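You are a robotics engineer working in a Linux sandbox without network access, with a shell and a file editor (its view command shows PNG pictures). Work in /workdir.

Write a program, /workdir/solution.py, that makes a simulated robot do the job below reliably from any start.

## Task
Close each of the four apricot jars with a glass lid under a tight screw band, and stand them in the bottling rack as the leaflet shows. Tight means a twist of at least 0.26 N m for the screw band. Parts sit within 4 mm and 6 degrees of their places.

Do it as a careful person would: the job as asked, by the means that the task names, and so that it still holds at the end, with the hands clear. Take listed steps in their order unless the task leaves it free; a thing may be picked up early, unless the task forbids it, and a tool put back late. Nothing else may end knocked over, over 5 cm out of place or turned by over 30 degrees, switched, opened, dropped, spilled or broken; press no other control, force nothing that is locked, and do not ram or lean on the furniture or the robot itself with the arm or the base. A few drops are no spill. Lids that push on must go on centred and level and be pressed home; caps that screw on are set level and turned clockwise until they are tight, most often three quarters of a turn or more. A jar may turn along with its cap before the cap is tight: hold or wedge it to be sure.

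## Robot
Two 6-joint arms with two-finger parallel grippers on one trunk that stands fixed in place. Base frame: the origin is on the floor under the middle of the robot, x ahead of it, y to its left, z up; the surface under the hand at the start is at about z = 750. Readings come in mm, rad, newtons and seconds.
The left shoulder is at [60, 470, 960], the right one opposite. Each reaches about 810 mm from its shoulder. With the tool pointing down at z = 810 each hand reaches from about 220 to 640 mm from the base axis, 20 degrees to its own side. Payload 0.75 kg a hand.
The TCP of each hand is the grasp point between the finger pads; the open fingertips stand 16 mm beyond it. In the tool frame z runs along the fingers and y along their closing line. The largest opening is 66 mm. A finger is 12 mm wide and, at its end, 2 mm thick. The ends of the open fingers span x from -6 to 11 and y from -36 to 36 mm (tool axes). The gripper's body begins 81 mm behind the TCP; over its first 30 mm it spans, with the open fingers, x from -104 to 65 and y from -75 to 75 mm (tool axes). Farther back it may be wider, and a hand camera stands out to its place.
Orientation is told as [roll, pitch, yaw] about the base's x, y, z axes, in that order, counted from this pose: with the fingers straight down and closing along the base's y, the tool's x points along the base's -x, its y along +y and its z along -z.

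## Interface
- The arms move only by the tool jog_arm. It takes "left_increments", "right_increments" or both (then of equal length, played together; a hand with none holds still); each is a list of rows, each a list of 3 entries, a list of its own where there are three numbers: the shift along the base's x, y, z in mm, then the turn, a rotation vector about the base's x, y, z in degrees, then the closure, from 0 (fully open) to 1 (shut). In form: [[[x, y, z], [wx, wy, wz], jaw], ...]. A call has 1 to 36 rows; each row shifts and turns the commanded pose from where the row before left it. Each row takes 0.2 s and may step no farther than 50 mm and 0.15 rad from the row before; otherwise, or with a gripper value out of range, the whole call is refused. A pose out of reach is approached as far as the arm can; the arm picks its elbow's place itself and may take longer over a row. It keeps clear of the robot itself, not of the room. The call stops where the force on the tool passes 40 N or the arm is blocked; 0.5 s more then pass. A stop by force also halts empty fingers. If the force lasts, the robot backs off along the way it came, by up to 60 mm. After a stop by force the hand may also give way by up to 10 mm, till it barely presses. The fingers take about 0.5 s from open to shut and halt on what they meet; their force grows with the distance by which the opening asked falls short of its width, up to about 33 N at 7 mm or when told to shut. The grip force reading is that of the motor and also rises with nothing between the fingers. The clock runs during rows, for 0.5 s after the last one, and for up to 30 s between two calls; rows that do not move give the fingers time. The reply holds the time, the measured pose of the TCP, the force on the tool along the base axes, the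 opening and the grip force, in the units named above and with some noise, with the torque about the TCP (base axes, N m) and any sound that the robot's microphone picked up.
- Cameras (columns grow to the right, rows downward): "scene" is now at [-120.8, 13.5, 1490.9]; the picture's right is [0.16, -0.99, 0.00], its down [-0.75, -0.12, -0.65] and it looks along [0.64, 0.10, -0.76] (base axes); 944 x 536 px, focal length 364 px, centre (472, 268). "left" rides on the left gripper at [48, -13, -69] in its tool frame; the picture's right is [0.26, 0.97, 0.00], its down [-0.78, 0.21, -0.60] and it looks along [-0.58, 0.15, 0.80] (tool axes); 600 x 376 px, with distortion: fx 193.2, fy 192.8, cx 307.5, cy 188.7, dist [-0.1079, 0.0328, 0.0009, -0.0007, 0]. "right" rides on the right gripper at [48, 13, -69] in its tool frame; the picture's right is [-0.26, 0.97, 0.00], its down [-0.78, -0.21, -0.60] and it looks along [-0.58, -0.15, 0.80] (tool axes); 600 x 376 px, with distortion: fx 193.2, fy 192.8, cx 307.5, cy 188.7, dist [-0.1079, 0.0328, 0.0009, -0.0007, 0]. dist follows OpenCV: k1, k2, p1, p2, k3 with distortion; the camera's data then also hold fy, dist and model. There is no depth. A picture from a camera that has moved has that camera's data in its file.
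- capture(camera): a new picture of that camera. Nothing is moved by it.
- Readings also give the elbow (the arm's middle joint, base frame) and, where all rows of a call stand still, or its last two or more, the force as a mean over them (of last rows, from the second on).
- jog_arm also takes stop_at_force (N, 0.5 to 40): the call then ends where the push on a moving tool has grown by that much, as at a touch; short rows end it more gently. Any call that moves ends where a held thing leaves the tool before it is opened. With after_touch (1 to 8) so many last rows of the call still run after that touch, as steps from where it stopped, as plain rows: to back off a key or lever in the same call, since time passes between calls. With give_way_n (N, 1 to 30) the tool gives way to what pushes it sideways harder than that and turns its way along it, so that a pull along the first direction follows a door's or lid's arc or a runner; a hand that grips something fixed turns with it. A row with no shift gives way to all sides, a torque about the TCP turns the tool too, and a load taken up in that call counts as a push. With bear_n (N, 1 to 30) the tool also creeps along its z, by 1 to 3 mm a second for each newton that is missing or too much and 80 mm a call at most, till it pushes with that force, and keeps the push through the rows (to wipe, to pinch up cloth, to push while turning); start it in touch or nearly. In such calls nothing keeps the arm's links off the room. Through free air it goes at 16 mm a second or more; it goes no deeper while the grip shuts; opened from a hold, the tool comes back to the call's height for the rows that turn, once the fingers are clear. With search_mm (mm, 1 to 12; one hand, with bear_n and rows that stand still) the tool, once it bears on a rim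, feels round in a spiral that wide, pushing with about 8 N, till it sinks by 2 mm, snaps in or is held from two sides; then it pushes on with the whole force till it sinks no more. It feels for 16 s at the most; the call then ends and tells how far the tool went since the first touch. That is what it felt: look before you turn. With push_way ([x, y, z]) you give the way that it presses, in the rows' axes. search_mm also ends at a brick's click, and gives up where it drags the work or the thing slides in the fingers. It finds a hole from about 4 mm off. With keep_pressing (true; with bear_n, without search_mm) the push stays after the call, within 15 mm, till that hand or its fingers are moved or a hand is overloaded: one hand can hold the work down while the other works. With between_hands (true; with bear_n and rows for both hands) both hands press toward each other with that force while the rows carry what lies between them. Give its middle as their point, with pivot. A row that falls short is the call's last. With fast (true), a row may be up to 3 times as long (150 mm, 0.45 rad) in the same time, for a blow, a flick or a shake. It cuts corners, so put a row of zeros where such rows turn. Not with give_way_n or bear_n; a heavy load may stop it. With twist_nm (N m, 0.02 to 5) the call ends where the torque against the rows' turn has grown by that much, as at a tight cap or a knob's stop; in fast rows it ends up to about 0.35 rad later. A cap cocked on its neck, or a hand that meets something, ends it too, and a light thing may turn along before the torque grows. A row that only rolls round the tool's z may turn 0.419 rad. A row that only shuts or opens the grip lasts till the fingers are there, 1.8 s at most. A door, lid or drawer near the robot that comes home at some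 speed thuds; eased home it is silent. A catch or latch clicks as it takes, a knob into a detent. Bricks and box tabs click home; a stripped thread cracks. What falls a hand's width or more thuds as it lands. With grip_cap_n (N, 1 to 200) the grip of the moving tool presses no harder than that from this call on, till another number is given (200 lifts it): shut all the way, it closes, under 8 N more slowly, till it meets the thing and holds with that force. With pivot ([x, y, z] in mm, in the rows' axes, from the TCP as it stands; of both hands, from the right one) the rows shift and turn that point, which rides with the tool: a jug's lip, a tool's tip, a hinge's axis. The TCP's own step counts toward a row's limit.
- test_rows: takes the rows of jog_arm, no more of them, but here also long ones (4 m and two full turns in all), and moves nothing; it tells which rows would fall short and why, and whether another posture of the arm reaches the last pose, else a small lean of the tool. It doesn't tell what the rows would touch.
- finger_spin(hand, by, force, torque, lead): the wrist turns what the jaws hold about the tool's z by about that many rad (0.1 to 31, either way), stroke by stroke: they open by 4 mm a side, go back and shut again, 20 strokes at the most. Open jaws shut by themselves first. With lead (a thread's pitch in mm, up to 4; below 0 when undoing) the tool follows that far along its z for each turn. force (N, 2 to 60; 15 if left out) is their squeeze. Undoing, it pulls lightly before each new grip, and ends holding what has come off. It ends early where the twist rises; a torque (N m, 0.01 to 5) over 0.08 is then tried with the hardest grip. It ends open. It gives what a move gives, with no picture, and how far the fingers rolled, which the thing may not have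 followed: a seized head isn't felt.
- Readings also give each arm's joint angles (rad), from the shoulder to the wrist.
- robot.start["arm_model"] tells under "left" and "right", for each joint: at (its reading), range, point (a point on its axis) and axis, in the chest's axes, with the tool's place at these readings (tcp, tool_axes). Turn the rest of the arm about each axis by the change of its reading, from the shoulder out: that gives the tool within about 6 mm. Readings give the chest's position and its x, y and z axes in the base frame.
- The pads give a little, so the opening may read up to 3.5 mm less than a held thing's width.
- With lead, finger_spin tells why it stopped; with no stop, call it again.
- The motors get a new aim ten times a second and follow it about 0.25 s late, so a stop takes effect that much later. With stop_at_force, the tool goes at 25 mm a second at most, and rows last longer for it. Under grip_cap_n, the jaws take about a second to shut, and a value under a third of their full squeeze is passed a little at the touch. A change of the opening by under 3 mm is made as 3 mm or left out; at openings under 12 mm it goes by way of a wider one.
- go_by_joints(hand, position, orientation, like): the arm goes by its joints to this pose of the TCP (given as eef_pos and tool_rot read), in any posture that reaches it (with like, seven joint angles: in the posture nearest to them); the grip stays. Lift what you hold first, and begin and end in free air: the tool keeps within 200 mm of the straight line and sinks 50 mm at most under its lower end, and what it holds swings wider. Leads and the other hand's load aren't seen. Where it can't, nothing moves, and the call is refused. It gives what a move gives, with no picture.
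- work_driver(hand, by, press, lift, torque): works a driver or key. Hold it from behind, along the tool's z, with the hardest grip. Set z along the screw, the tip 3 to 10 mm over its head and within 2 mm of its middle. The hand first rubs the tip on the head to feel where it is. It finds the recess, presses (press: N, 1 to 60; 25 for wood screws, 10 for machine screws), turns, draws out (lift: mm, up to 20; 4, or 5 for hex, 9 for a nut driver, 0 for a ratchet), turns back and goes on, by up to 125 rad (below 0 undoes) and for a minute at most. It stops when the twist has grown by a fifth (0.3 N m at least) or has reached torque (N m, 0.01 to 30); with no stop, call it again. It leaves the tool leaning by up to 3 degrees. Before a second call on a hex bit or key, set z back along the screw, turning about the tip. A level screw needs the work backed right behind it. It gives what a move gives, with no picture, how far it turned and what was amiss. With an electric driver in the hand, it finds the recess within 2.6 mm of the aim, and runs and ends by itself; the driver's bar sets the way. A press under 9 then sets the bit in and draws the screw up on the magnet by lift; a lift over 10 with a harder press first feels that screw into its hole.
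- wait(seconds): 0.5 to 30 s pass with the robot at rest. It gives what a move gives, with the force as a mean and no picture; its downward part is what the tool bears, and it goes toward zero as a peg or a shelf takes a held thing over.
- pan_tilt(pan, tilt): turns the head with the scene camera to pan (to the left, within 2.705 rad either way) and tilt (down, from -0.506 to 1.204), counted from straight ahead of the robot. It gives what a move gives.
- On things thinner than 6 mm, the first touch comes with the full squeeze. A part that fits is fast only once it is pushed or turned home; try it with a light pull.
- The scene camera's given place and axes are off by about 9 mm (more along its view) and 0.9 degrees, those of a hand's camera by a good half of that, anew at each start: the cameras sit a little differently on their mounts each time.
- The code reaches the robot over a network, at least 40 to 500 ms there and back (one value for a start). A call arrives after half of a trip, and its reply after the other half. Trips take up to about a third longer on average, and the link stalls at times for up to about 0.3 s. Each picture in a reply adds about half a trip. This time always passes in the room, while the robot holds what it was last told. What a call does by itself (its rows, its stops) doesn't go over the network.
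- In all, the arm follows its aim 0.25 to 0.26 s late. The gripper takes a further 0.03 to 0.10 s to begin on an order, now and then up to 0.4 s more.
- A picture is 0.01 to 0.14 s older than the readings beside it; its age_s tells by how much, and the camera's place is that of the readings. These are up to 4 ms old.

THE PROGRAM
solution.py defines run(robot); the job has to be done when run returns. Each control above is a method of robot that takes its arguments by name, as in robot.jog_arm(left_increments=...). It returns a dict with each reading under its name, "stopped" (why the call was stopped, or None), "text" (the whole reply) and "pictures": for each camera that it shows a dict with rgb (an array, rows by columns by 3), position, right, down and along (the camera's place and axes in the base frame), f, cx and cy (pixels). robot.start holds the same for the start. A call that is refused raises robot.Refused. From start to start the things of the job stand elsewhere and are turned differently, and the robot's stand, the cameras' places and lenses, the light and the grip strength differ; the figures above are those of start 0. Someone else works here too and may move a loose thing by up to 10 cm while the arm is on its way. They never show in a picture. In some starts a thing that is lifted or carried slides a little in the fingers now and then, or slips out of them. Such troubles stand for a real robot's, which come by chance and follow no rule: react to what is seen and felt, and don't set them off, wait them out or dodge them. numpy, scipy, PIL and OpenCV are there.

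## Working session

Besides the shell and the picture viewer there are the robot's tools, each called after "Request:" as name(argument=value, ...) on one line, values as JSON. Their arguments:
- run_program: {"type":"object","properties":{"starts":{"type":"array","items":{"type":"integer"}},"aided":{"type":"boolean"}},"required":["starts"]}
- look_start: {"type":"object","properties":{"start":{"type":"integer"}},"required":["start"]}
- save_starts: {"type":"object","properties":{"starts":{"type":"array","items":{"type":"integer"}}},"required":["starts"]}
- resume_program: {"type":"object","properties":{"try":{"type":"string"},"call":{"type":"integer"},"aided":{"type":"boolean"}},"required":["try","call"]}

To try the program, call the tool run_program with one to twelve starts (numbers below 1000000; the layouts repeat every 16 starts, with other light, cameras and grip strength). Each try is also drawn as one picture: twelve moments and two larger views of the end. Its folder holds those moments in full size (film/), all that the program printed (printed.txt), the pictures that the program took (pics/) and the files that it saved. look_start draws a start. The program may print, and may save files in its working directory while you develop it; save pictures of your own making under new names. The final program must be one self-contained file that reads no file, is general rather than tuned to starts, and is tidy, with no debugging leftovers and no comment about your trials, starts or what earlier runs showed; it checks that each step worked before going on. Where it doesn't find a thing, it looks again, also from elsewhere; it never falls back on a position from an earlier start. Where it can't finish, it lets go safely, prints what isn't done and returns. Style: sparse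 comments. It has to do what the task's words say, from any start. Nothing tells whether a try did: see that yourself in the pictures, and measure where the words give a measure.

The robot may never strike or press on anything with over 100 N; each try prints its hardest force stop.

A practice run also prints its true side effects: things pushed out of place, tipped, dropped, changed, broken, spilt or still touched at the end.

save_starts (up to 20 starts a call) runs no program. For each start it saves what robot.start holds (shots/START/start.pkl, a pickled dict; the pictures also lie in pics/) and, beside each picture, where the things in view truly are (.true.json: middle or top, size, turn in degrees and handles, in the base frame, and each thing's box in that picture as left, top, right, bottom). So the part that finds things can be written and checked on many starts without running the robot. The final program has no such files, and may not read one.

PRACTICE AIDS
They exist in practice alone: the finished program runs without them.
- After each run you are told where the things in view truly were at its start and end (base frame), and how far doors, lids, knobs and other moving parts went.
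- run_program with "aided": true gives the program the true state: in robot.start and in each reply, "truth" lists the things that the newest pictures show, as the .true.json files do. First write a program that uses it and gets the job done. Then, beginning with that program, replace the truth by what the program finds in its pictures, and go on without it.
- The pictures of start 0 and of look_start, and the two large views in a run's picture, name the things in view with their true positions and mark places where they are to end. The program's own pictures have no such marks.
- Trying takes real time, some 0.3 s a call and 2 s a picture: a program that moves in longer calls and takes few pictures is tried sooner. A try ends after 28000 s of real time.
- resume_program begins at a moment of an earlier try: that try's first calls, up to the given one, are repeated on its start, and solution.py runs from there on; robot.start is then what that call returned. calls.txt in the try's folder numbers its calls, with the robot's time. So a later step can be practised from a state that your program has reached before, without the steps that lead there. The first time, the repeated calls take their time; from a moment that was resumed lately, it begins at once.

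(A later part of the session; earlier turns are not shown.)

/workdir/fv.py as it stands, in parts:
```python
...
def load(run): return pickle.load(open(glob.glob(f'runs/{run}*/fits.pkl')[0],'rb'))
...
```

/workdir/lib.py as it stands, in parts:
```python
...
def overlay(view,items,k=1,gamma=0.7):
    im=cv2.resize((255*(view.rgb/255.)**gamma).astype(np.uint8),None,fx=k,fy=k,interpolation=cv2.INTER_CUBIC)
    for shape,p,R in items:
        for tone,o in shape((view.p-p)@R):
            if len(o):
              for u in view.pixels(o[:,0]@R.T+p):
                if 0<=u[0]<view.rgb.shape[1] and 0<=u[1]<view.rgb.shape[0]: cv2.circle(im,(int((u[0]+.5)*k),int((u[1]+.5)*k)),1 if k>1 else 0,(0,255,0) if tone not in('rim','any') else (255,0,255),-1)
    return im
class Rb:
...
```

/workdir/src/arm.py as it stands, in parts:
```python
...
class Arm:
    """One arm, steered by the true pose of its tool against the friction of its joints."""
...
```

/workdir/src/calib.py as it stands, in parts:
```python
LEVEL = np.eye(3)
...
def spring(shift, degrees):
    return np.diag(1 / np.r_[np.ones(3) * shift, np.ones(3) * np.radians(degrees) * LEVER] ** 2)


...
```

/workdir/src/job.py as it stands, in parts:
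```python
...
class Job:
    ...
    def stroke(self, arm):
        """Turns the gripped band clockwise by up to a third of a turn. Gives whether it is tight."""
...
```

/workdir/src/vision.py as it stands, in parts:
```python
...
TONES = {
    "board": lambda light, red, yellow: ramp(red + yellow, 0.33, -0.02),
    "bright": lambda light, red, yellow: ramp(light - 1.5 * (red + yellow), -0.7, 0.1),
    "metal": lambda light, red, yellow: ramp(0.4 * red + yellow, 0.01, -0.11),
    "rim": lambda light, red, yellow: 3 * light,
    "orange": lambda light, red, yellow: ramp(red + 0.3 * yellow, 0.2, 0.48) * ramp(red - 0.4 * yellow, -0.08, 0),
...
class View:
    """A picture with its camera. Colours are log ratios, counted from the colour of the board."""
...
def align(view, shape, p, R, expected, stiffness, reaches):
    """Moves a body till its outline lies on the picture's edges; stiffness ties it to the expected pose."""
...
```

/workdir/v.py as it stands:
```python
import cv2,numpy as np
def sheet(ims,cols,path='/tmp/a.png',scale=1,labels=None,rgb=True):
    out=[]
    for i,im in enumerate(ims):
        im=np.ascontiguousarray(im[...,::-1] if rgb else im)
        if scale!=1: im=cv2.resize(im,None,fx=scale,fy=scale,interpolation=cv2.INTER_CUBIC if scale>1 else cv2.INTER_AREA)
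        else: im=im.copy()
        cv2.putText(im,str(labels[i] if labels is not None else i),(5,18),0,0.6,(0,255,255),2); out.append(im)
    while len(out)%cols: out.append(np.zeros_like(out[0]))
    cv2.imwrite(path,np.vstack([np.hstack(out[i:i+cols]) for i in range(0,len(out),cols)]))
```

```bash
cd /workdir; ls runs | tail -12; grep -v "inspect\|  hold\|closed in" runs/042_start49/log.txt | cut -c1-190 | head -90
```

```text
038_start52
039_start52
040_start52
041_start52
042_start48
042_start49
042_start50
042_start51
043_start48
044_start48
045_start48
046_start48
   7 #7 survey j(418,-194)1.3 j(597,146)1.2 j(416,152)1.3 b(600,-376)1.5 b(695,-330)1.5 b(512,324)1.3 b(617,324)1.3 l(557,235)1.5 l(436,-335)1.6 l(584,-186)1.5 l(518,397)1.3 j(693,-71)0.9
 101 #78 prepared [array([-0.5, -1.4,  0.4, -0.6,  1.4, 12. , -2.2,  1.5, -1.9,  1.3,  0.8, -0.8]), array([ 2.8,  0.8, -2.4, -3.1, -3.5, -0.8, -0.8, -4.4,  1.9, -1.1,  0.7,  0.1])] [2.1 3.8 
 101 #79 survey j(436,-191)1.3 j(613,146)1.2 j(431,150)1.3 b(621,-376)1.4 b(716,-330)1.4 b(526,323)1.3 b(631,324)1.3 l(572,234)1.5 l(456,-337)1.6 l(603,-186)1.5 l(531,396)1.3 j(711,-70)0.9
 101 #79 pick open jar [711.4 -70.9 804. ] T0 s0.95 jar err [-4.2  0.1  0. ] T0 y-171
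 130 #88   grip r 48.0 [708.3 -78.  851.8]
 140 #95   NO LINE right [314.4  -9.2 940.6] [315.9  -8.2 860.1] [ 60.6  12.8 114.  -50.    2.2  51.9]
 140 #95 !! TROUBLE in lower the arm was stopped
 140 #95 hands off
 144 #98    refused go_by_joints it found no way there; nothing moved
 155 #105   lowered r -2 miss [1.2 1.6 2.8] lag [0.2 0.3 0.7] lean 52
 163 #110 survey j(613,146)1.2 j(436,-192)1.3 j(431,150)1.3 j(321,-195)1.4 b(621,-376)1.5 b(716,-330)1.4 b(526,323)1.3 b(631,324)1.3 l(572,234)1.5 l(456,-337)1.6 l(603,-186)1.5 l(531,396)1.3
 163 #110 pick open jar [ 436.  -192.2  804. ] T0 s1.33 jar err [-1.6  2.1 -0. ] T0 y84
 182 #120   grip r 57.3 [ 437.2 -195.3  817.4]
 193 #128   lowered r -2 miss [-0.   1.   3.5] lag [ 0.4  0.5 -1.9] lean 0
 201 #134 survey j(318,1)1.3 j(612,147)1.2 j(432,151)1.3 j(321,-195)1.4 b(621,-377)1.4 b(715,-330)1.4 b(526,323)1.3 b(631,323)1.3 l(572,234)1.5 l(455,-337)1.6 l(603,-186)1.5 l(531,396)1.3
 201 #134 pick glass lid [ 456.  -337.2  772. ] T0 s1.55 lid err [-2.9 -0.  -0. ] T0 y10
 220 #147   grip r 32.1 [ 519.5 -317.5  790.4]
 233 #156   lowered r -1 miss [ 0.4 -0.6  0.9] lag [-0.1  1.  -0.8] lean 0
 237 #159   cover r off [ 0.8  0.5 43.4] glass lid [319.2   2.8 835.5] T2 s1.71 lid err [-0.8 -0.9 -2.5] T0 y53 | jar err [-0.6 -0.3  0. ] T0 y123
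 241 #162 survey J(318,2)1.3 j(613,146)1.2 j(431,151)1.3 j(321,-195)1.4 b(621,-377)1.5 b(715,-330)1.4 b(526,323)1.3 b(631,324)1.3 l(572,234)1.5 l(603,-186)1.5 l(531,396)1.3
 241 #162 pick screw band [ 621.4 -377.1  771. ] T0 s1.47 band err [ 1.2 -2.2 -0. ] T0 y-144
 259 #173   grip r 55.8 [ 622.5 -375.4  783.8]
 273 #182   lowered r -1 miss [ 0.8 -0.1  2.1] lag [-0.7  0.2 -2.6] lean 0
 278 #185   cover r off [-0.3  0.7 45.6] screw band [318.5   3.  837.6] T6 s1.62 band err [-0.5 -0.7 -0.4] T0 y-123 | jar err [-0.1 -1.3  0. ] T0 y123
 282 #188 survey J(318,2)1.4 j(613,147)1.2 j(431,151)1.3 j(321,-195)1.4 b(716,-330)1.4 b(526,323)1.3 b(632,324)1.2 l(572,234)1.5 l(603,-186)1.5 l(531,396)1.3
 291 #193   cover l off [ 0.2  2.5 50.3] screw band [319.1   4.8 842.3] T7 s1.05 band err [0.1 1.1 4.3] T0 y-123 | jar err [-0.1 -1.3  0. ] T0 y123
 300 #198   grip l 57.0 [318.6   7.6 802.9]
 307 #203   cover r off [-0.7 -2.5 46.2] screw band [318.4   2.4 838.2] T4 s1.63 band err [-0.6 -0.3  0.2] T0 y-123 | jar err [0.1 2.1 0. ] T0 y123
 313 #207   grip r 55.2 [319.1   2.8 852.1]
 318 #209   roll -120: 119.9 lag 0.2 [320.3   4.2 850.5] Tz 0.07 Fz 6.8 band err [-0.6  0.7 -5. ] T0 y119 jar err [-0.6 -0.3  0. ] T0 y123
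 326 #213   grip r 54.6 [321.5  -0.  845.6]
 331 #215   roll -120: 119.4 lag 0.6 [319.8   1.1 843.1] Tz 0.06 Fz 3.9 band err [-0.6  2.7 -4. ] T2 y4 jar err [-0.6  0.7 -1. ] T2 y122
 340 #219   grip r 54.3 [320.4  -0.9 840.3]
 346 #221   roll -120: 119.6 lag 0.4 [319.5   0.6 838.3] Tz 0.06 Fz 1.2 band err [ 0.4  3.7 -3. ] T2 y-113 jar err [-0.6  1.7 -1. ] T2 y123
 353 #225   grip r 54.6 [320.4  -1.3 835.2]
 355 #227    reply jog_arm stopped in row 4 (right hand): the torque grew by the amount asked; the commanded pose is  []
 355 #227   roll -120: 4.4 lag 0.0 [319.5  -0.2 834.6] Tz -0.37 Fz 0.9 band err [-2.6  2.7 -3. ] T1 y-120 jar err [-2.6  1.7 -1. ] T1 y123
 357 #228   roll -2: -0.1 lag 2.1 [319.5  -0.2 834.6] Tz 0.05 Fz -2.5 band err [-2.6  2.7 -3. ] T1 y-120 jar err [-2.6  1.7 -1. ] T1 y123
 359 #229   roll -4: 2.1 lag 2.0 [319.3  -0.1 834.6] Tz 0.07 Fz -3.2 band err [-2.6  2.7 -3. ] T1 y-122 jar err [-2.6  1.7 -1. ] T1 y123
 360 #230   roll -6: 4.1 lag 1.9 [318.9   0.2 834.6] Tz 0.09 Fz -2.0 band err [-1.6  2.7 -2. ] T1 y-126 jar err [-1.6  1.7  0. ] T1 y123
 361 #231    reply jog_arm stopped in row 3 (right hand): the torque grew by the amount asked; the commanded pose is  []
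 361 #231   roll -109: 5.3 lag 0.0 [319.8   0.7 835.7] Tz -0.16 Fz 0.6 band err [-4.6  1.7 -3. ] T2 y-129 jar err [-3.6  0.7 -1. ] T2 y122
 363 #232   roll -2: 0.5 lag 1.5 [319.3   0.7 835.4] Tz 0.01 Fz 2.7 band err [-4.6  1.7 -3. ] T2 y-130 jar err [-3.6  0.7 -1. ] T2 y122
 365 #233   roll -4: 2.3 lag 1.8 [318.8   0.8 835.3] Tz 0.12 Fz -1.2 band err [-4.6  1.7 -3. ] T2 y-132 jar err [-3.6  0.7 -1. ] T2 y122
 366 #234   roll -6: 3.3 lag 2.7 [319.7   1.  835.7] Tz 0.36 Fz -1.4 band err [-4.6  1.7 -3. ] T2 y-135 jar err [-3.6  0.7 -1. ] T2 y122
 369 #235   roll -98: 97.1 lag 0.9 [317.8   1.4 836.3] Tz 0.04 Fz -3.6 band err [ 1.4  5.7 -2. ] T3 y129 jar err [ 2.4  4.7 -1. ] T3 y121
 377 #239   grip r 54.6 [321.2  -0.5 833. ]
 382 #241    reply jog_arm stopped in row 13 (right hand): the torque grew by the amount asked; the commanded pose is []
 382 #241   roll -120: 87.9 lag 0.0 [317.1   2.  834.8] Tz -0.27 Fz 1.2 band err [-0.6  4.7  0. ] T1 y46 jar err [ 0.4  4.7 -1. ] T1 y120
 384 #242   roll -2: -0.0 lag 2.1 [317.    2.  834.9] Tz 0.25 Fz -0.8 band err [-0.6  5.7  0. ] T1 y46 jar err [ 0.4  4.7 -1. ] T1 y120
 386 #243   roll -4: 1.3 lag 2.8 [316.6   2.2 834.9] Tz 0.44 Fz 0.3 band err [0.4 5.7 0. ] T1 y45 jar err [ 0.4  4.7 -1. ] T1 y120
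 387 #244   roll -6: 4.3 lag 1.8 [315.4   2.9 834.8] Tz 0.16 Fz -1.0 band err [ 1.4  5.7 -1. ] T1 y45 jar err [ 1.4  4.7 -1. ] T1 y120
 389 #245   roll -27: 25.8 lag 0.8 [315.2   6.9 837.8] Tz 0.14 Fz -0.1 band err [ 5.3 13.7 -3. ] T7 y42 jar err [ 4.3  8.7 -3. ] T7 y117
 397 #249   grip r 55.5 [322.4  -2.3 838. ]
 400 #251    reply jog_arm stopped in row 3 (right hand): the torque grew by the amount asked; the commanded pose is  []
 400 #251   roll -120: 4.6 lag 0.0 [320.4  -2.4 839.4] Tz -0.47 Fz -1.1 band err [ 1.4  6.7 -3. ] T2 y39 jar err [ 1.4  4.7 -3. ] T2 y113
 401 #252   roll -2: -0.3 lag 2.4 [320.6  -2.3 839.3] Tz -0.01 Fz 0.7 band err [ 1.4  6.7 -2. ] T3 y39 jar err [ 1.4  4.7 -3. ] T3 y113
 403 #253   roll -4: 0.6 lag 3.5 [321.   -1.9 838.6] Tz 0.31 Fz 2.3 band err [ 1.4  5.7 -2. ] T3 y38 jar err [ 1.4  4.7 -2. ] T3 y113
 404 #254   roll -6: 2.0 lag 4.1 [319.7  -2.6 838.9] Tz 0.51 Fz -1.9 band err [ 1.4  6.7 -2. ] T3 y38 jar err [ 2.4  4.7 -2. ] T3 y113
 408 #255    reply jog_arm stopped in row 13 (right hand): the held thing left the tool; the commanded pose is now th []
 408 #255   roll -113: 86.8 lag 0.0 [314.    8.  851.6] Tz 0.0 Fz 0.2 band err [-1.8 27.7 -3. ] T27 y34 jar err [ 2.3  9.7 -7. ] T27 y113
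 410 #256   roll -2: 2.0 lag 0.1 [314.3   8.4 850.9] Tz 0.02 Fz 0.1 band err [-1.8 26.7 -3. ] T27 y34 jar err [ 1.3  9.7 -7. ] T27 y113
 411 #257   roll -4: 3.6 lag 0.5 [314.1   8.2 851. ] Tz 0.0 Fz -0.7 band err [-1.8 26.7 -3. ] T27 y34 jar err [ 1.3  9.7 -7. ] T27 y113
 413 #258   roll -6: 6.0 lag 0.1 [313.8   8.  851.3] Tz -0.03 Fz -0.3 band err [-1.8 26.7 -3. ] T27 y34 jar err [ 1.3  9.7 -7. ] T27 y113
 414 #259   roll -15: 14.9 lag -0.1 [314.1   8.3 851.5] Tz -0.03 Fz -0.5 band err [-1.8 27.7 -3. ] T27 y34 jar err [ 1.3  9.7 -7. ] T27 y113
 420 #262    reply jog_arm stopped in row 14 (right hand): the arm was blocked (hand on the other arm); the commanded []
 422 #263   grip r 0.0 [315.8   6.7 855.2]
 422 #263 !! TROUBLE in screw the fingers missed the band
 422 #263 hands off
 433 #270    refused go_by_joints it found no way there; nothing moved
 436 #272    reply go_by_joints stopped (left hand): the force on the tool passed its limit at 40 N (the readings are from []
 436 #272 !! TROUBLE in travel the arm was stopped
 440 #275    reply go_by_joints stopped (left hand): the force on the tool passed its limit at 40 N (the readings are from []
 440 #275 !! TROUBLE in travel the arm was stopped
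 444 #278    reply go_by_joints stopped (left hand): the force on the tool passed its limit at 40 N (the readings are from []
 444 #278 !! TROUBLE in travel the arm was stopped
 453 #284 survey j(612,147)1.2 j(431,150)1.3 j(321,-196)1.4 b(716,-330)1.4 b(526,323)1.3 b(632,323)1.2 l(572,234)1.5 l(603,-186)1.5 l(531,396)1.3 j(322,-44)0.8 b(370,-82)0.7
 453 #284 pick open jar [431.9 150.9 804. ] T0 s1.28 jar err [-0.9 -2.7 -0. ] T0 y62
 474 #294   grip l 57.3 [432.3 154.6 818.5]
 484 #302   lowered l -2 miss [ 0.3 -0.1  1.9] lag [ 0.3 -0.7 -1.2] lean 0
 492 #308 survey j(298,39)0.9 j(612,146)1.2 j(321,-195)1.4 b(716,-330)1.4 b(526,323)1.3 b(632,324)1.3 l(572,234)1.5 l(603,-186)1.5 l(531,396)1.2 j(321,-46)0.8 b(369,-82)0.8
 492 #308 pick glass lid [572.1 234.5 772. ] T0 s1.47 lid err [-3.  -2.3 -0. ] T0 y167
 509 #318   grip l 39.9 [574.2 236.  790.7]
 513 #321   grip l 40.8 [576.3 238.7 793.3]
 517 #324   grip l 32.1 [577.7 238.6 798.8]
 532 #334   lowered l -1 miss [ 0.2 -0.9  0.4] lag [-0.2 -0.7  0.6] lean 1
 535 #337   cover l off [-0.6 -0.9 44.6] glass lid [298.4  38.9 836.6] T2 s1.70 lid err [-1.3  1.4 -1.4] T0 y129 | jar err [-0.7  1.3  0. ] T0 y32
 539 #340 survey J(298,39)0.9 j(613,146)1.2 j(321,-195)1.4 b(716,-330)1.5 b(526,323)1.3 b(631,324)1.3 l(603,-186)1.5 l(531,396)1.2 j(320,-46)0.9 b(370,-82)0.8
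 539 #340 pick screw band [631.9 324.  771. ] T0 s1.26 band err [ 2.6 -0.2 -0. ] T0 y-90
 556 #350   grip l 54.9 [629.3 323.1 785.1]
```

```bash
cd /workdir; grep -v "inspect\|  hold\|closed in\|  roll" runs/042_start50/log.txt | cut -c1-170 | head -120
```

```text
   9 #7 survey j(606,378)1.3 j(651,111)1.3 j(366,315)1.2 j(547,-100)1.0 b(413,515,T20)1.5 b(570,461)1.7 b(499,-205)1.7 b(391,-219)1.8 l(520,386)1.7 l(372,427)1.7 l(589,-1
 118 #79 prepared [array([  3. ,  -0.2,   1.1, -10.8,   2.5,   8.9,  -7.4,   0.8,  -2.7,  -1.6,  -0.9,  -0.5]), array([  2.4,   0.1,  -1. ,  -2.6,  -1.4, -15.4,   0.3,   
 118 #80 survey j(614,391)1.3 j(658,125)1.3 j(373,327)1.2 j(555,-87)1.0 b(419,528,T20)1.5 b(576,474)1.7 b(507,-191)1.6 b(399,-207)1.7 l(527,399)1.7 l(378,439)1.7 l(597,-1
 118 #80 pick open jar [659.  125.4 804. ] T0 s1.27 jar err [ 0.7 -0.6 -0. ] T0 y64
 151 #90   grip l 57.0 [656.3 125.5 819.2]
 157 #94    refused go_by_joints it found no way there; nothing moved
 163 #97    refused go_by_joints it found no way there; nothing moved
 173 #104   NO LINE left [316.5 161.  869.3] [321.6 161.2 806.2] [  49.7    4.6  135.3  140.5   -1.6 -139.3]
 173 #104 !! TROUBLE in lower the arm was stopped
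 173 #104 hands off
 175 #105   NO LINE left [316.7 161.1 869. ] [316.7 161.1 894. ] [  49.7    4.7  135.3  145.2   -1.6 -144.1]
 177 #106    refused go_by_joints it found no way there; nothing moved
 191 #113   lowered l -2 miss [ 1.3 -1.6  4.1] lag [-0.7 -0.1 -1.9] lean 41
 202 #119 survey j(613,390)1.3 j(322,197)1.4 j(373,327)1.2 j(555,-87)1.1 b(419,528,T20)1.5 b(576,474)1.7 b(507,-191)1.6 b(399,-207)1.7 l(527,399)1.7 l(378,439)1.7 l(597,-
 202 #119 pick open jar [373.7 327.2 804. ] T0 s1.25 jar err [-0.8 -0.7 -0. ] T0 y-151
 223 #129   grip l 57.0 [374.1 328.1 819.4]
 225 #130    reply jog_arm stopped in row 5 (left hand): the held thing left the tool; the commanded pose is now the  []
 225 #130 !! TROUBLE in lift the arm was stopped
 225 #130 hands off
 235 #136    reply jog_arm stopped in row 3 (left hand): the force on the tool passed its limit at 47 N (the readings []
 235 #136 !! TROUBLE in lower the arm was stopped
 237 #137    reply jog_arm stopped in row 1 (left hand): the force on the tool changed by as much as was asked; the c []
 244 #142 survey j(613,391)1.3 j(322,197)1.4 j(555,-87)1.0 j(321,320)1.2 b(419,527,T20)1.5 b(576,474)1.7 b(507,-191)1.6 b(399,-207)1.7 l(527,399)1.7 l(378,439)1.7 l(597,-
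 244 #142 pick open jar [322.1 197.9 792. ] T0 s1.39 jar err [-0.8  0.3 -0. ] T0 y47
 265 #152   grip l 57.4 [324.  197.5 806.3]
 278 #160   lowered l -2 miss [ 1.2 -1.4  4.5] lag [-0.6  0.5 -2.9] lean 1
 286 #166 survey j(282,38)0.9 j(613,391)1.3 j(555,-87)1.0 j(321,321)1.2 b(419,528,T20)1.5 b(576,474)1.7 b(507,-192)1.6 b(399,-207)1.7 l(527,399)1.7 l(378,439)1.7 l(597,-1
 286 #166 pick glass lid [383.6  -8.2 772. ] T0 s1.62 lid err [-1.3 -0.1 -0. ] T0 y-76
 306 #176   grip r 31.8 [383.9  -8.7 790. ]
 324 #187   lowered r -1 miss [-0.1  0.   0.7] lag [-0.  -0.1 -2.1] lean 0
 328 #190   cover r off [ 0.6  1.  44.7] glass lid [281.5  38.5 836.7] T3 s1.67 lid err [-1.1 -0.9 -1.3] T0 y-58 | jar err [-0.7 -0.9  0. ] T0 y-11
 333 #193 survey J(280,37)1.2 j(613,391)1.3 j(555,-87)1.0 j(321,320)1.2 b(419,528,T20)1.5 b(576,474)1.7 b(507,-191)1.6 b(399,-207)1.7 l(527,399)1.7 l(378,439)1.7 l(597,-1
 333 #193 pick screw band [ 507.5 -191.9  771. ] T0 s1.64 band err [-0.2 -1.3 -0. ] T0 y0
 353 #204   grip r 55.9 [ 508.3 -190.8  782.4]
 371 #214   lowered r -1 miss [ 0.4 -0.   2.2] lag [-1.1 -0.5 -2.7] lean 0
 374 #217   cover r off [-0.3  1.3 46.4] screw band [280.9  39.5 838.4] T6 s1.62 band err [-0.8 -1.   0.4] T0 y48 | jar err [-0.5 -2.3  0. ] T0 y-11
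 379 #220 survey J(281,38)1.3 j(613,391)1.3 j(554,-87)1.0 j(321,320)1.3 b(419,528,T20)1.5 b(576,474)1.7 b(399,-207)1.7 l(527,399)1.7 l(379,439)1.7 l(597,-174)1.7
 389 #225   cover r off [ 1.2  1.7 49.7] screw band [282.4  39.8 841.7] T13 s1.08 band err [ 0.8 -0.6  3.7] T0 y48 | jar err [-0.5 -2.3  0. ] T0 y-11
 400 #230   grip r 56.2 [282.4  37.5 803.8]
 405 #234   cover l off [-2.5  3.5 47. ] screw band [279.9  43.3 839. ] T6 s1.62 band err [-0.7  1.9  1. ] T0 y48 | jar err [ 1.8 -1.6  0. ] T0 y-11
 413 #238   grip l 54.4 [279.9  43.8 848.7]
 417 #240    reply jog_arm stopped in row 12 (left hand): the torque grew by the amount asked; the commanded pose is  []
 424 #244    reply jog_arm stopped in row 3 (left hand): the torque grew by the amount asked; the commanded pose is n []
 431 #248    reply jog_arm stopped in row 3 (left hand): the torque grew by the amount asked; the commanded pose is n []
 445 #255   grip l 55.1 [282.4  43.3 853.4]
 449 #257    reply jog_arm stopped in row 13 (left hand): the torque grew by the amount asked; the commanded pose is  []
 466 #265   grip l 55.1 [285.1  43.4 856.9]
 470 #267    reply jog_arm stopped in row 13 (left hand): the torque grew by the amount asked; the commanded pose is  []
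 477 #271    reply jog_arm stopped in row 4 (left hand): the torque grew by the amount asked; the commanded pose is n []
 484 #275    reply jog_arm stopped in row 4 (left hand): the torque grew by the amount asked; the commanded pose is n []
 503 #282   grip l 42.5 [287.8  43.1 862. ]
 503 #282 !! TROUBLE in screw the fingers missed the band
 503 #282 hands off
 523 #293 survey J(279,43)1.3 j(613,391)1.3 j(554,-87)1.0 j(321,320)1.2 b(419,528,T20)1.5 b(576,474)1.7 b(399,-207)1.7 l(527,399)1.7 l(378,439)1.7 l(597,-174)1.7
 533 #298   cover r off [ 6.4 -1.5 49.5] screw band [286.4  41.8 841.6] T13 s1.29 band err [0.7 4.3 7.6] T0 y59 | jar err [-5.7  5.8  0. ] T0 y-12
 543 #303   grip r 54.8 [286.   39.5 803. ]
 549 #307   cover l off [-2.8 -2.  43.7] screw band [283.6  39.8 835.7] T5 s1.70 band err [-1.1  2.3  1.7] T0 y59 | jar err [1.7 4.3 0. ] T0 y-11
 556 #311   grip l 55.1 [283.6  40.2 848.2]
 561 #313    reply jog_arm stopped in row 11 (left hand): the torque grew by the amount asked; the commanded pose is  []
 567 #317    reply jog_arm stopped in row 3 (left hand): the torque grew by the amount asked; the commanded pose is n []
 574 #321    reply jog_arm stopped in row 3 (left hand): the torque grew by the amount asked; the commanded pose is n []
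 581 #325    reply jog_arm stopped in row 4 (left hand): the torque grew by the amount asked; the commanded pose is n []
 597 #333   grip l 55.1 [287.2  40.5 853. ]
 602 #335    reply jog_arm stopped in row 14 (left hand): the torque grew by the amount asked; the commanded pose is  []
 609 #339    reply jog_arm stopped in row 4 (left hand): the torque grew by the amount asked; the commanded pose is n []
 628 #347   grip l 44.8 [290.2  39.2 858.2]
 628 #347 !! TROUBLE in screw the fingers missed the band
 628 #347 hands off
 649 #358 survey j(613,391)1.3 j(555,-87)1.0 j(321,321)1.3 b(419,527,T20)1.5 b(576,474)1.7 b(399,-207)1.7 b(344,35)1.2 l(527,399)1.7 l(378,439)1.7 l(597,-174)1.7 j(296,31
 649 #358 pick open jar [296.3  31.6 792. ] T0 s1.24 jar err [ 0.6  0.1 -0. ] T0 y-13
 658 #361 hands off
 668 #367 survey j(613,391)1.3 j(555,-87)1.0 j(321,321)1.3 b(419,528,T20)1.5 b(576,474)1.7 b(399,-207)1.7 b(344,36)1.2 l(527,399)1.7 l(597,-174)1.7 l(378,439)1.7 j(295,31
 668 #367 pick open jar [295.7  31.4 792. ] T0 s1.23 jar err [ 0.  -0.1  0. ] T0 y-13
 676 #370 hands off
 687 #376 survey j(613,390)1.3 j(554,-87)1.0 j(321,320)1.2 b(420,528,T20)1.5 b(576,474)1.7 b(399,-207)1.7 b(344,35)1.1 l(527,399)1.7 l(379,439)1.7 l(597,-174)1.7 j(294,39
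 687 #376 pick open jar [321.5 320.9 792. ] T0 s1.25 jar err [ 0.   1.3 -0. ] T0 y174
 709 #386   grip l 56.2 [321.9 320.5 806.3]
 726 #396   lowered l -2 miss [ 1.  -1.2  5.4] lag [-0.6  0.3 -3.4] lean 1
 735 #402 survey j(300,-42)0.7 j(613,391)1.3 j(554,-87)1.0 b(419,528,T20)1.5 b(576,474)1.7 b(399,-207)1.7 b(344,35)1.2 l(527,399)1.7 l(378,439)1.7 l(597,-174)1.7 j(296,31
 735 #402 pick open jar [301.  -42.3 792. ] T0 s0.71 jar err [-0.  -0.8  0. ] T0 y107
 756 #412   grip r 56.6 [301.8 -42.1 806.6]
 768 #420   lowered r -2 miss [ 0.7 -0.   3.7] lag [-0.7  0.6 -1.9] lean 1
 777 #426 survey j(441,-138)1.0 j(613,391)1.3 j(555,-87)1.1 b(419,528,T20)1.5 b(576,474)1.7 b(399,-207)1.8 b(344,36)1.2 l(379,439)1.7 l(527,399)1.7 l(597,-174)1.7 j(296,3
 777 #426 pick glass lid [527.7 399.1 772. ] T0 s1.67 lid err [-1.5 -0.4  0. ] T0 y-113
 795 #436   grip l 31.8 [522.5 399.7 791. ]
 805 #442   NO LINE left [ 434.6 -125.8  926.4] [ 440.4 -138.3  905.3] [56.5 53.4 38.6  5.2 47.2 -5.9]
 805 #442 !! TROUBLE in lower the arm was stopped
 805 #442 hands off
 820 #449   lowered l -2 miss [ 1.8 -2.7  5. ] lag [-1.1  1.  -3. ] lean 28
 828 #454 survey j(441,-140)1.0 j(613,391)1.3 j(554,-87)1.0 b(419,528,T20)1.5 b(576,474)1.7 b(399,-207)1.8 b(344,35)1.2 l(379,439)1.7 l(597,-174)1.7 l(320,197)1.6 j(295,3
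 828 #454 pick glass lid [379.  439.6 772. ] T0 s1.66 lid err [-0.9 -0.3 -0. ] T0 y-29
 847 #464   grip l 31.8 [374.6 440.5 790.7]
 849 #466 !! TROUBLE in carry the glass lid can't be set down there
 849 #466 hands off
 863 #473   lowered l -2 miss [0.7 0.  6.7] lag [-0.3  1.5 -5. ] lean 26
 870 #478 survey j(441,-140)1.0 j(613,391)1.3 j(554,-87)1.1 b(420,528,T20)1.5 b(576,474)1.7 b(399,-207)1.8 b(344,35)1.2 l(597,-174)1.7 l(320,197)1.5 l(318,318)1.6 j(295,3
 870 #478 pick glass lid [320.8 197.7 760. ] T0 s1.52 lid err [-2.2  0.  -0. ] T0 y-127
 889 #488   grip l 37.4 [320.  199.4 780.2]
 894 #491   grip l 31.8 [320.4 200.  783.4]
 896 #493 !! TROUBLE in carry the glass lid can't be set down there
 896 #493 hands off
 902 #496    refused go_by_joints it found no way there; nothing moved
 904 #497    refused go_by_joints it found no way there; nothing moved
 911 #502    refused go_by_joints it found no way there; nothing moved
 922 #509   lowered l -2 miss [ 2.  -1.9  3.5] lag [-1.1  1.1 -2.2] lean 27
 930 #514 survey j(441,-140)1.0 j(613,391)1.3 j(554,-87)1.1 b(419,528,T20)1.5 b(576,474)1.7 b(399,-207)1.8 b(344,36)1.1 l(597,-174)1.7 l(319,198)1.5 l(318,318)1.6 j(295,3
 930 #514 pick glass lid [ 597.6 -174.8  772. ] T0 s1.71 lid err [-1.9 -0.5  0. ] T0 y38
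 950 #524   grip r 32.2 [ 598.2 -175.   791.2]
 968 #534   lowered r -1 miss [0.9 0.1 3.8] lag [-1.2  0.4 -3.8] lean 8
 971 #537   cover r off [-0.2  0.7 44.8] glass lid [ 441.4 -138.2  848.8] T1 s1.66 lid err [-0.   0.6 -1.2] T0 y40 | jar err [ 0.2 -0.1  0. ] T0 y80
 976 #540 survey J(441,-138)1.1 j(613,391)1.3 j(554,-87)1.0 b(419,527,T20)1.5 b(576,474)1.7 b(399,-207)1.8 b(344,35)1.2 l(319,198)1.5 l(318,318)1.6 j(296,31)1.2
 976 #540 pick screw band [419.7 528.  766.1] T21 s1.49 band err [ 0.1  0.9 -0.9] T18 y-108
 995 #550   grip l 54.0 [412.7 525.4 780.1]
1001 #554    refused go_by_joints it found no way there; nothing moved
1017 #563   lowered l -1 miss [ 0.8 -3.  13.5] lag [-0.5  2.6 -5. ] lean 54
1022 #566   cover l off [-0.   0.2 49.4] screw band [ 441.5 -139.8  853.4] T2 s1.44 band err [ 0.1 -1.   3.4] T0 y169 | jar err [ 0.1 -1.1  0. ] T0 y80
1027 #569 survey J(441,-139)1.4 j(613,391)1.3 j(555,-87)1.1 b(576,474)1.7 b(399,-207)1.8 b(344,35)1.2 l(320,198)1.5 l(318,318)1.6 j(281,33)0.6
1037 #574   cover l off [-1.   0.4 52.6] screw band [ 440.6 -139.6  856.6] T7 s1.08 band err [-0.9 -0.7  6.6] T0 y169 | jar err [ 0.1 -1.1  0. ] T0 y80
1048 #579   grip l 56.2 [ 439.1 -137.4  815.3]
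1053 #583   cover r off [ 1.6  0.9 46. ] screw band [ 442.2 -138.7  850. ] T2 s1.59 band err [ 0.8  0.2 -0. ] T0 y169 | jar err [-0.9 -0.7  0. ] T0 y80
```

```bash
cd /workdir; grep -v "inspect\|  hold\|closed in\|  roll" runs/042_start51/log.txt | cut -c1-150 | head -64; ls runs/042_start51/pics | wc -l; grep -c capture runs/042_start51/calls.txt; wc -l runs/042_start51/calls.txt; ls -la --time-style=full-iso runs/042_start*/log.txt; nproc
```

```text
   7 #7 survey j(660,254)1.3 j(692,-163)1.2 j(495,250)1.1 j(499,-71)1.1 b(607,420)1.5 b(499,457)1.7 b(525,-267)1.6 b(406,-205)1.5 l(485,-155)1.7 l(617
  91 #78 prepared [array([  4.1,   0.2,   0.9, -10.7,  -5.9,   4.9,  -9.7,   1.6,   7.9,  -1.2,  -1.7,  -0.3]), array([-0.7, -0.3, -1.4,  3.5, -1.7, 1
  91 #79 survey j(638,254)1.3 j(668,-163)1.3 j(474,252)1.1 j(476,-70)1.1 b(586,421)1.4 b(479,459)1.7 b(502,-266)1.6 b(383,-203)1.5 l(462,-153)1.7 l(59
  91 #79 pick open jar [474.9 252.9 804. ] T0 s1.06 jar err [-3.8  1.5 -0. ] T0 y-90
 118 #89   grip l 56.7 [478.8 251.3 817.9]
 130 #98   lowered l -2 miss [0.6 0.4 5.7] lag [ 0.3 -0.8 -3.9] lean 0
 137 #104 survey j(320,0)0.9 j(639,255)1.3 j(668,-163)1.3 j(476,-70)1.1 b(586,421)1.5 b(479,459)1.7 b(502,-266)1.6 b(383,-203)1.5 l(462,-153)1.7 l(510
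 137 #104 pick glass lid [510.4 329.1 772. ] T0 s1.66 lid err [-1.7 -1.1 -0. ] T0 y-135
 152 #114   grip l 32.0 [511.8 330.7 791.1]
 166 #124   lowered l -1 miss [-0.3  0.1  3.8] lag [ 1.3  0.2 -3.6] lean 0
 169 #127   cover l off [-0.6  0.1 47.6] glass lid [319.7   0.7 839.6] T3 s1.69 lid err [ 1.1 -0.4  1.6] T0 y-177 | jar err [ 0.7 -0.5  0. ] T0 y-121
 172 #130 survey J(320,0)0.8 j(639,255)1.3 j(668,-163)1.3 j(476,-70)1.1 b(586,421)1.5 b(479,459)1.7 b(502,-266)1.6 b(383,-203)1.5 l(462,-153)1.7 l(595
 172 #130 pick screw band [ 383.5 -203.9  771. ] T0 s1.49 band err [-0.2 -1.7 -0. ] T0 y55
 187 #139   grip r 54.1 [ 383.7 -202.8  782.1]
 201 #149   lowered r -1 miss [1.5 1.8 9.5] lag [-1.5 -1.1 -5. ] lean 1
 204 #152   cover r off [ 1.1  0.9 44.5] screw band [318.5   0.  836.5] T2 s1.64 band err [-1.1 -1.1 -1.5] T0 y75 | jar err [-2.1 -2.   0. ] T0 y-121
 208 #155 survey J(317,0)1.4 j(639,255)1.3 j(668,-162)1.3 j(476,-70)1.1 b(586,421)1.5 b(479,459)1.7 b(502,-266)1.6 l(462,-153)1.7 l(595,-74)1.7 l(575,
 216 #160   cover l off [ 0.4  4.5 52. ] screw band [317.9   3.6 844. ] T11 s1.13 band err [-1.7  2.5  6. ] T0 y75 | jar err [-2.1 -2.   0. ] T0 y-121
 225 #165   grip l 57.2 [316.4   6.8 804.3]
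 231 #170   cover r off [ 1.1 -4.5 45.5] screw band [319.   -0.9 837.5] T2 s1.65 band err [-0.6 -1.  -0.5] T0 y75 | jar err [-1.7  3.5  0. ] T0 y-121
 238 #174   grip r 55.4 [320.7  -1.9 849.2]
 249 #180   grip r 55.4 [320.4  -2.6 843.2]
 261 #186   grip r 55.1 [319.   -3.7 837.6]
 273 #192   grip r 55.1 [318.9  -4.7 832.9]
 277 #194    reply jog_arm stopped in row 6 (right hand): the torque grew by the amount asked; the commanded pose is  []
 293 #202   grip r 55.6 [319.2  -2.9 835.5]
 297 #204    reply jog_arm stopped in row 14 (right hand): the torque grew by the amount asked; the commanded pose is []
 310 #212   grip r 54.6 [322.4  -4.1 843. ]
 312 #214    reply jog_arm stopped in row 3 (right hand): the torque grew by the amount asked; the commanded pose is  []
 318 #218    reply jog_arm stopped in row 4 (right hand): the torque grew by the amount asked; the commanded pose is  []
 334 #226   grip r 0.0 [334.1  -6.1 844.6]
 334 #226 !! TROUBLE in screw the fingers missed the band
 334 #226 hands off
 350 #237 survey j(638,255)1.3 j(668,-162)1.3 j(476,-70)1.1 b(586,421)1.5 b(479,459)1.7 b(502,-266)1.6 l(462,-153)1.7 l(595,-74)1.7 l(575,500)1.5 j(31
 350 #237 !! TROUBLE in fetch_jar there is no free place to work
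 350 #237 hands off
 354 #239 survey j(638,255)1.3 j(668,-163)1.3 j(476,-70)1.1 b(586,421)1.5 b(479,459)1.7 b(502,-266)1.6 l(462,-153)1.7 l(595,-74)1.7 l(575,500)1.5 j(31
 354 #239 !! TROUBLE in fetch_jar there is no free place to work
 354 #239 hands off
 357 #241 survey j(639,255)1.3 j(668,-162)1.3 j(476,-70)1.1 b(586,421)1.4 b(479,459)1.7 b(502,-266)1.6 l(595,-74)1.7 l(462,-153)1.7 l(574,500)1.5 j(31
 357 #241 !! TROUBLE in fetch_jar there is no free place to work
 357 #241 hands off
 360 #243 survey j(638,255)1.3 j(668,-162)1.3 j(476,-70)1.1 b(586,421)1.4 b(479,459)1.7 b(502,-266)1.6 l(462,-153)1.7 l(595,-74)1.7 l(574,500)1.5 j(31
 360 #243 !! TROUBLE in fetch_jar there is no free place to work
 360 #243 hands off
 363 #244 hands off
 364 #245 end
106
50
245 runs/042_start51/calls.txt
-rw-r--r-- 1 agent agent 11549 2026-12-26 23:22:31.594412933 +0000 runs/042_start48/log.txt
-rw-r--r-- 1 agent agent 18681 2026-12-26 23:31:32.006435726 +0000 runs/042_start49/log.txt
-rw-r--r-- 1 agent agent 35634 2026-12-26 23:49:50.818482072 +0000 runs/042_start50/log.txt
-rw-r--r-- 1 agent agent  9433 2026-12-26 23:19:45.390405922 +0000 runs/042_start51/log.txt
2
```

```bash
cd /workdir; ls shots/0 shots/0/pics; cat lib.py | head -40; python3 -c "
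import pickle,cv2,numpy as np
ims=[]
for s in (0,5,9,14):
    d=pickle.load(open(f'shots/{s}/start.pkl','rb'))
    ims.append(np.hstack([d['pictures'][k]['rgb'] for k in ('left','right')]))
cv2.imwrite('/tmp/f.png',np.vstack(ims)[:,:,::-1])
"
```

```text
shots/0:
pics
start.pkl

shots/0/pics:
000_left.json
000_left.png
000_left.true.json
000_right.json
000_right.png
000_right.true.json
000_scene.json
000_scene.png
000_scene.true.json
import pickle,sys,glob,time,json
from v import sheet
for f in ('arm','vision','calib','parts','plan','job'):
    try: src=open(f'/workdir/src/{f}.py').read()
    except FileNotFoundError: continue
    exec(compile(src,f'src/{f}.py','exec'))
np.set_printoptions(suppress=True,precision=2,linewidth=220)
def overlay(view,items,k=1,gamma=0.7):
    im=cv2.resize((255*(view.rgb/255.)**gamma).astype(np.uint8),None,fx=k,fy=k,interpolation=cv2.INTER_CUBIC)
    for shape,p,R in items:
        for tone,o in shape((view.p-p)@R):
            if len(o):
              for u in view.pixels(o[:,0]@R.T+p):
                if 0<=u[0]<view.rgb.shape[1] and 0<=u[1]<view.rgb.shape[0]: cv2.circle(im,(int((u[0]+.5)*k),int((u[1]+.5)*k)),1 if k>1 else 0,(0,255,0) if tone not in('rim','any') else (255,0,255),-1)
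    return im
class Rb:
    def __init__(s,start): s.start=start
def tr(truth,n): return [t for t in truth if t['name'].split()[-1]==n]
```

View /tmp/f.png

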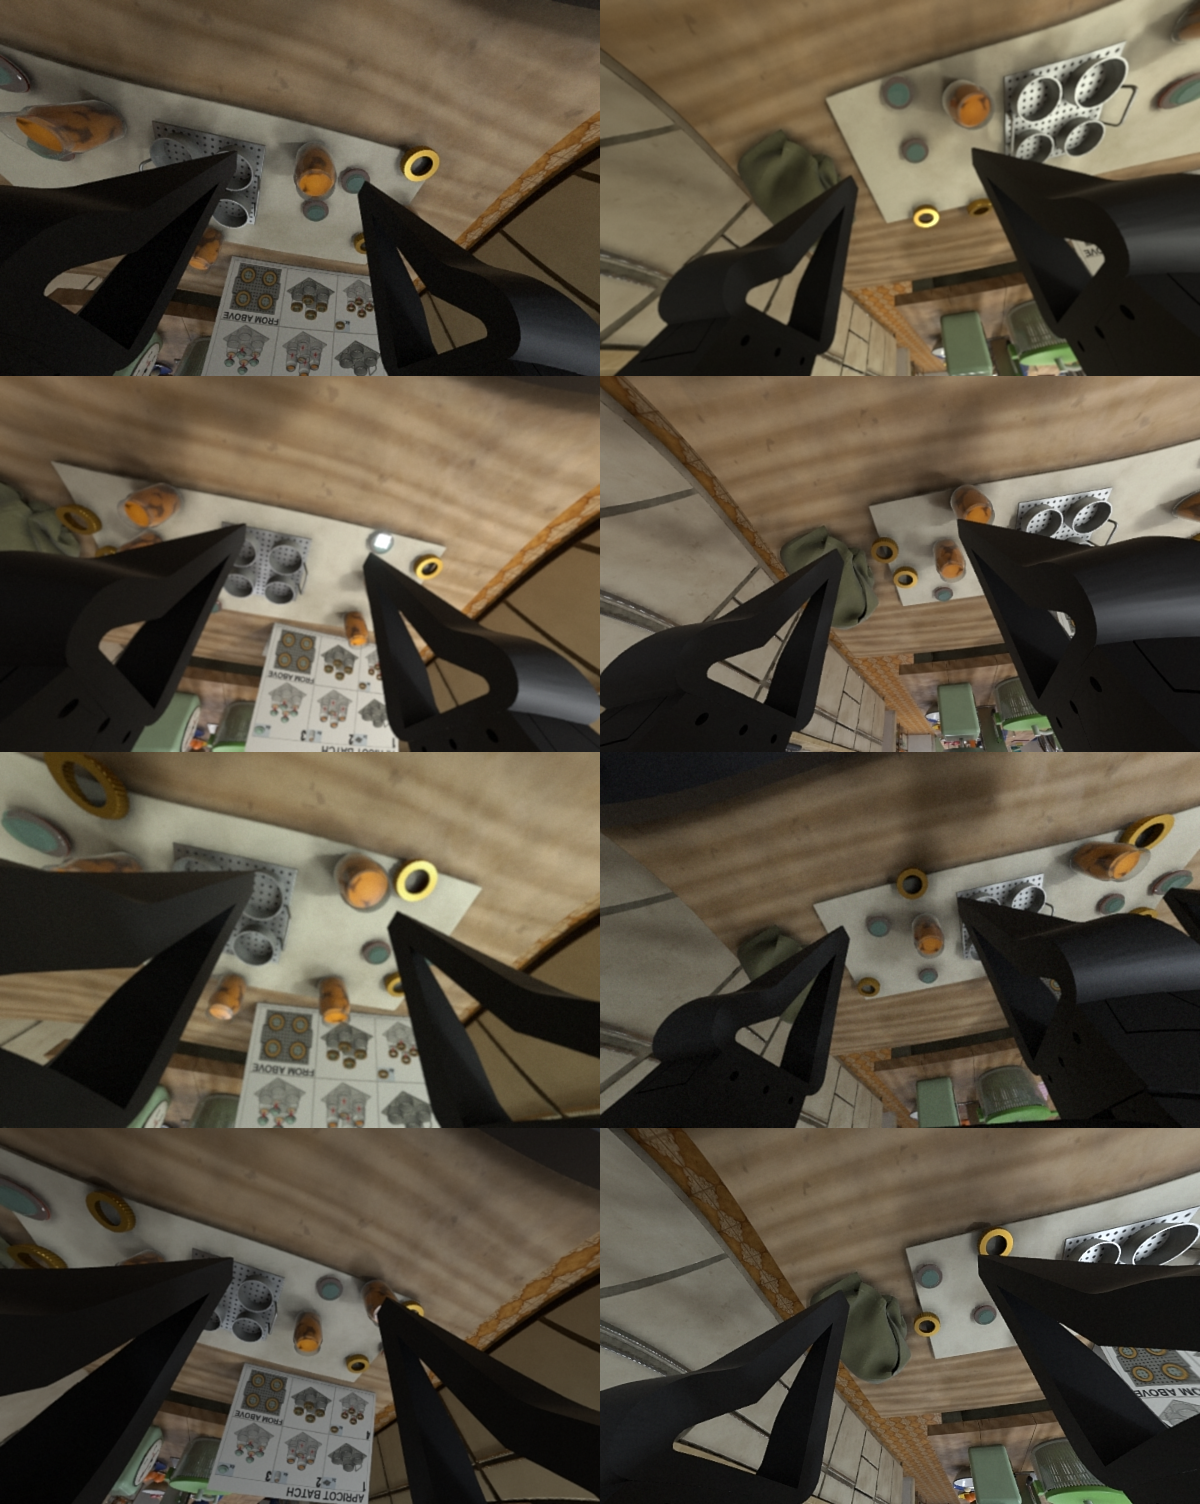

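```bash
cd /workdir; cat v.py; cat > tfin.py <<'EOF'
from lib import *
TONES['dark']=lambda l,r,y: -1.5*np.exp(l)
V=[]
for s in range(36):
    d=pickle.load(open(f'shots/{s}/start.pkl','rb'))
    for side in('left','right'):
        a=Arm(Rb(d),side); v=View(d['pictures'][side]); v.p,v.R=a.mount; v.p0,v.R0=a.mount; v.w=a.width; v.tag=(s,side); V.append(v)
print(np.array([v.p for v in V[::2]]).mean(0),np.array([v.p for v in V[::2]]).std(0),np.array([v.p for v in V[1::2]]).mean(0),np.std([v.w for v in V]))
# per finger: xa,ya (outer corner at tip), slopes of edge A, xb, yb, slope of edge B, ztip
def make(th):
    def shape(eye):
        out=[]
        for sg,t in zip((-1,1),th.reshape(2,-1)):
            xa,ya,sax,say_,xb,yb,sbx,sby,z=t; m=np.array([1,sg,1])
            A=np.array([xa,ya,z]);B=np.array([xb,yb,z])
            out+=[stroke((A+3*np.array([sax,say_,-1]))*m,(A+28*np.array([sax,say_,-1]))*m,[1,sg,0],16),
                  stroke((B+3*np.array([sbx,sby,-1]))*m,(B+40*np.array([sbx,sby,-1]))*m,[-1,-sg,0],20),
                  stroke((B+[1.5,0,0])*m,np.array([xa-1.5,yb,z])*m,[0,0,1],4)]
        return [('dark',np.vstack(out))]
    return shape
th=np.tile([5,35,0.15,0.25,-5,33,-0.2,0,16.],2)
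if __name__=='__main__':
    ims=[]
    for v in V[:12]:
        p,R,h,s,_=align(v,make(th),np.zeros(3),LEVEL,(np.zeros(3),LEVEL),spring(4,0.4),(14,10,8,6,4,3))
        print(v.tag,p,h,s)
        ims.append(overlay(v,[(make(th),p,R)],2)[200:560,340:900])
    cv2.imwrite('/tmp/f.png',np.vstack([np.hstack(ims[i:i+3]) for i in range(0,9,3)])[:,:,::-1])
EOF
python3 tfin.py
```

```text
import cv2,numpy as np
def sheet(ims,cols,path='/tmp/a.png',scale=1,labels=None,rgb=True):
    out=[]
    for i,im in enumerate(ims):
        im=np.ascontiguousarray(im[...,::-1] if rgb else im)
        if scale!=1: im=cv2.resize(im,None,fx=scale,fy=scale,interpolation=cv2.INTER_CUBIC if scale>1 else cv2.INTER_AREA)
        else: im=im.copy()
        cv2.putText(im,str(labels[i] if labels is not None else i),(5,18),0,0.6,(0,255,255),2); out.append(im)
    while len(out)%cols: out.append(np.zeros_like(out[0]))
    cv2.imwrite(path,np.vstack([np.hstack(out[i:i+cols]) for i in range(0,len(out),cols)]))
[ 47.85 -12.67 -70.06] [0.41 0.25 0.26] [ 47.83  12.68 -69.5 ] 0.06781419786518338
(0, 'left') [-3.08 -2.81 -1.95] 45.332085575331945 80
(0, 'right') [-3.42  2.37  5.3 ] 56.12125463778508 80
(1, 'left') [ 2.51 -1.42  5.68] 33.83395047165378 80
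(1, 'right') [ 1.58  7.69 -4.94] 49.90184255604144 80
(2, 'left') [ 6.93  0.13 -6.36] 52.919428030564944 80
(2, 'right') [ 5.75  0.77 -0.73] 50.93919270976325 80
(3, 'left') [ 9.24 -1.12 -6.09] 57.49497228564964 80
(3, 'right') [ 6.51 -4.13  2.55] 47.60489439792979 80
(4, 'left') [ 8.49 -2.34 -1.81] 53.13086815555023 80
(4, 'right') [0.04 3.04 6.03] 50.00433939813122 80
(5, 'left') [-1.89  0.95  1.4 ] 51.56022870368642 80
(5, 'right') [ 1.63 -4.81  5.32] 52.67762646544796 80
```

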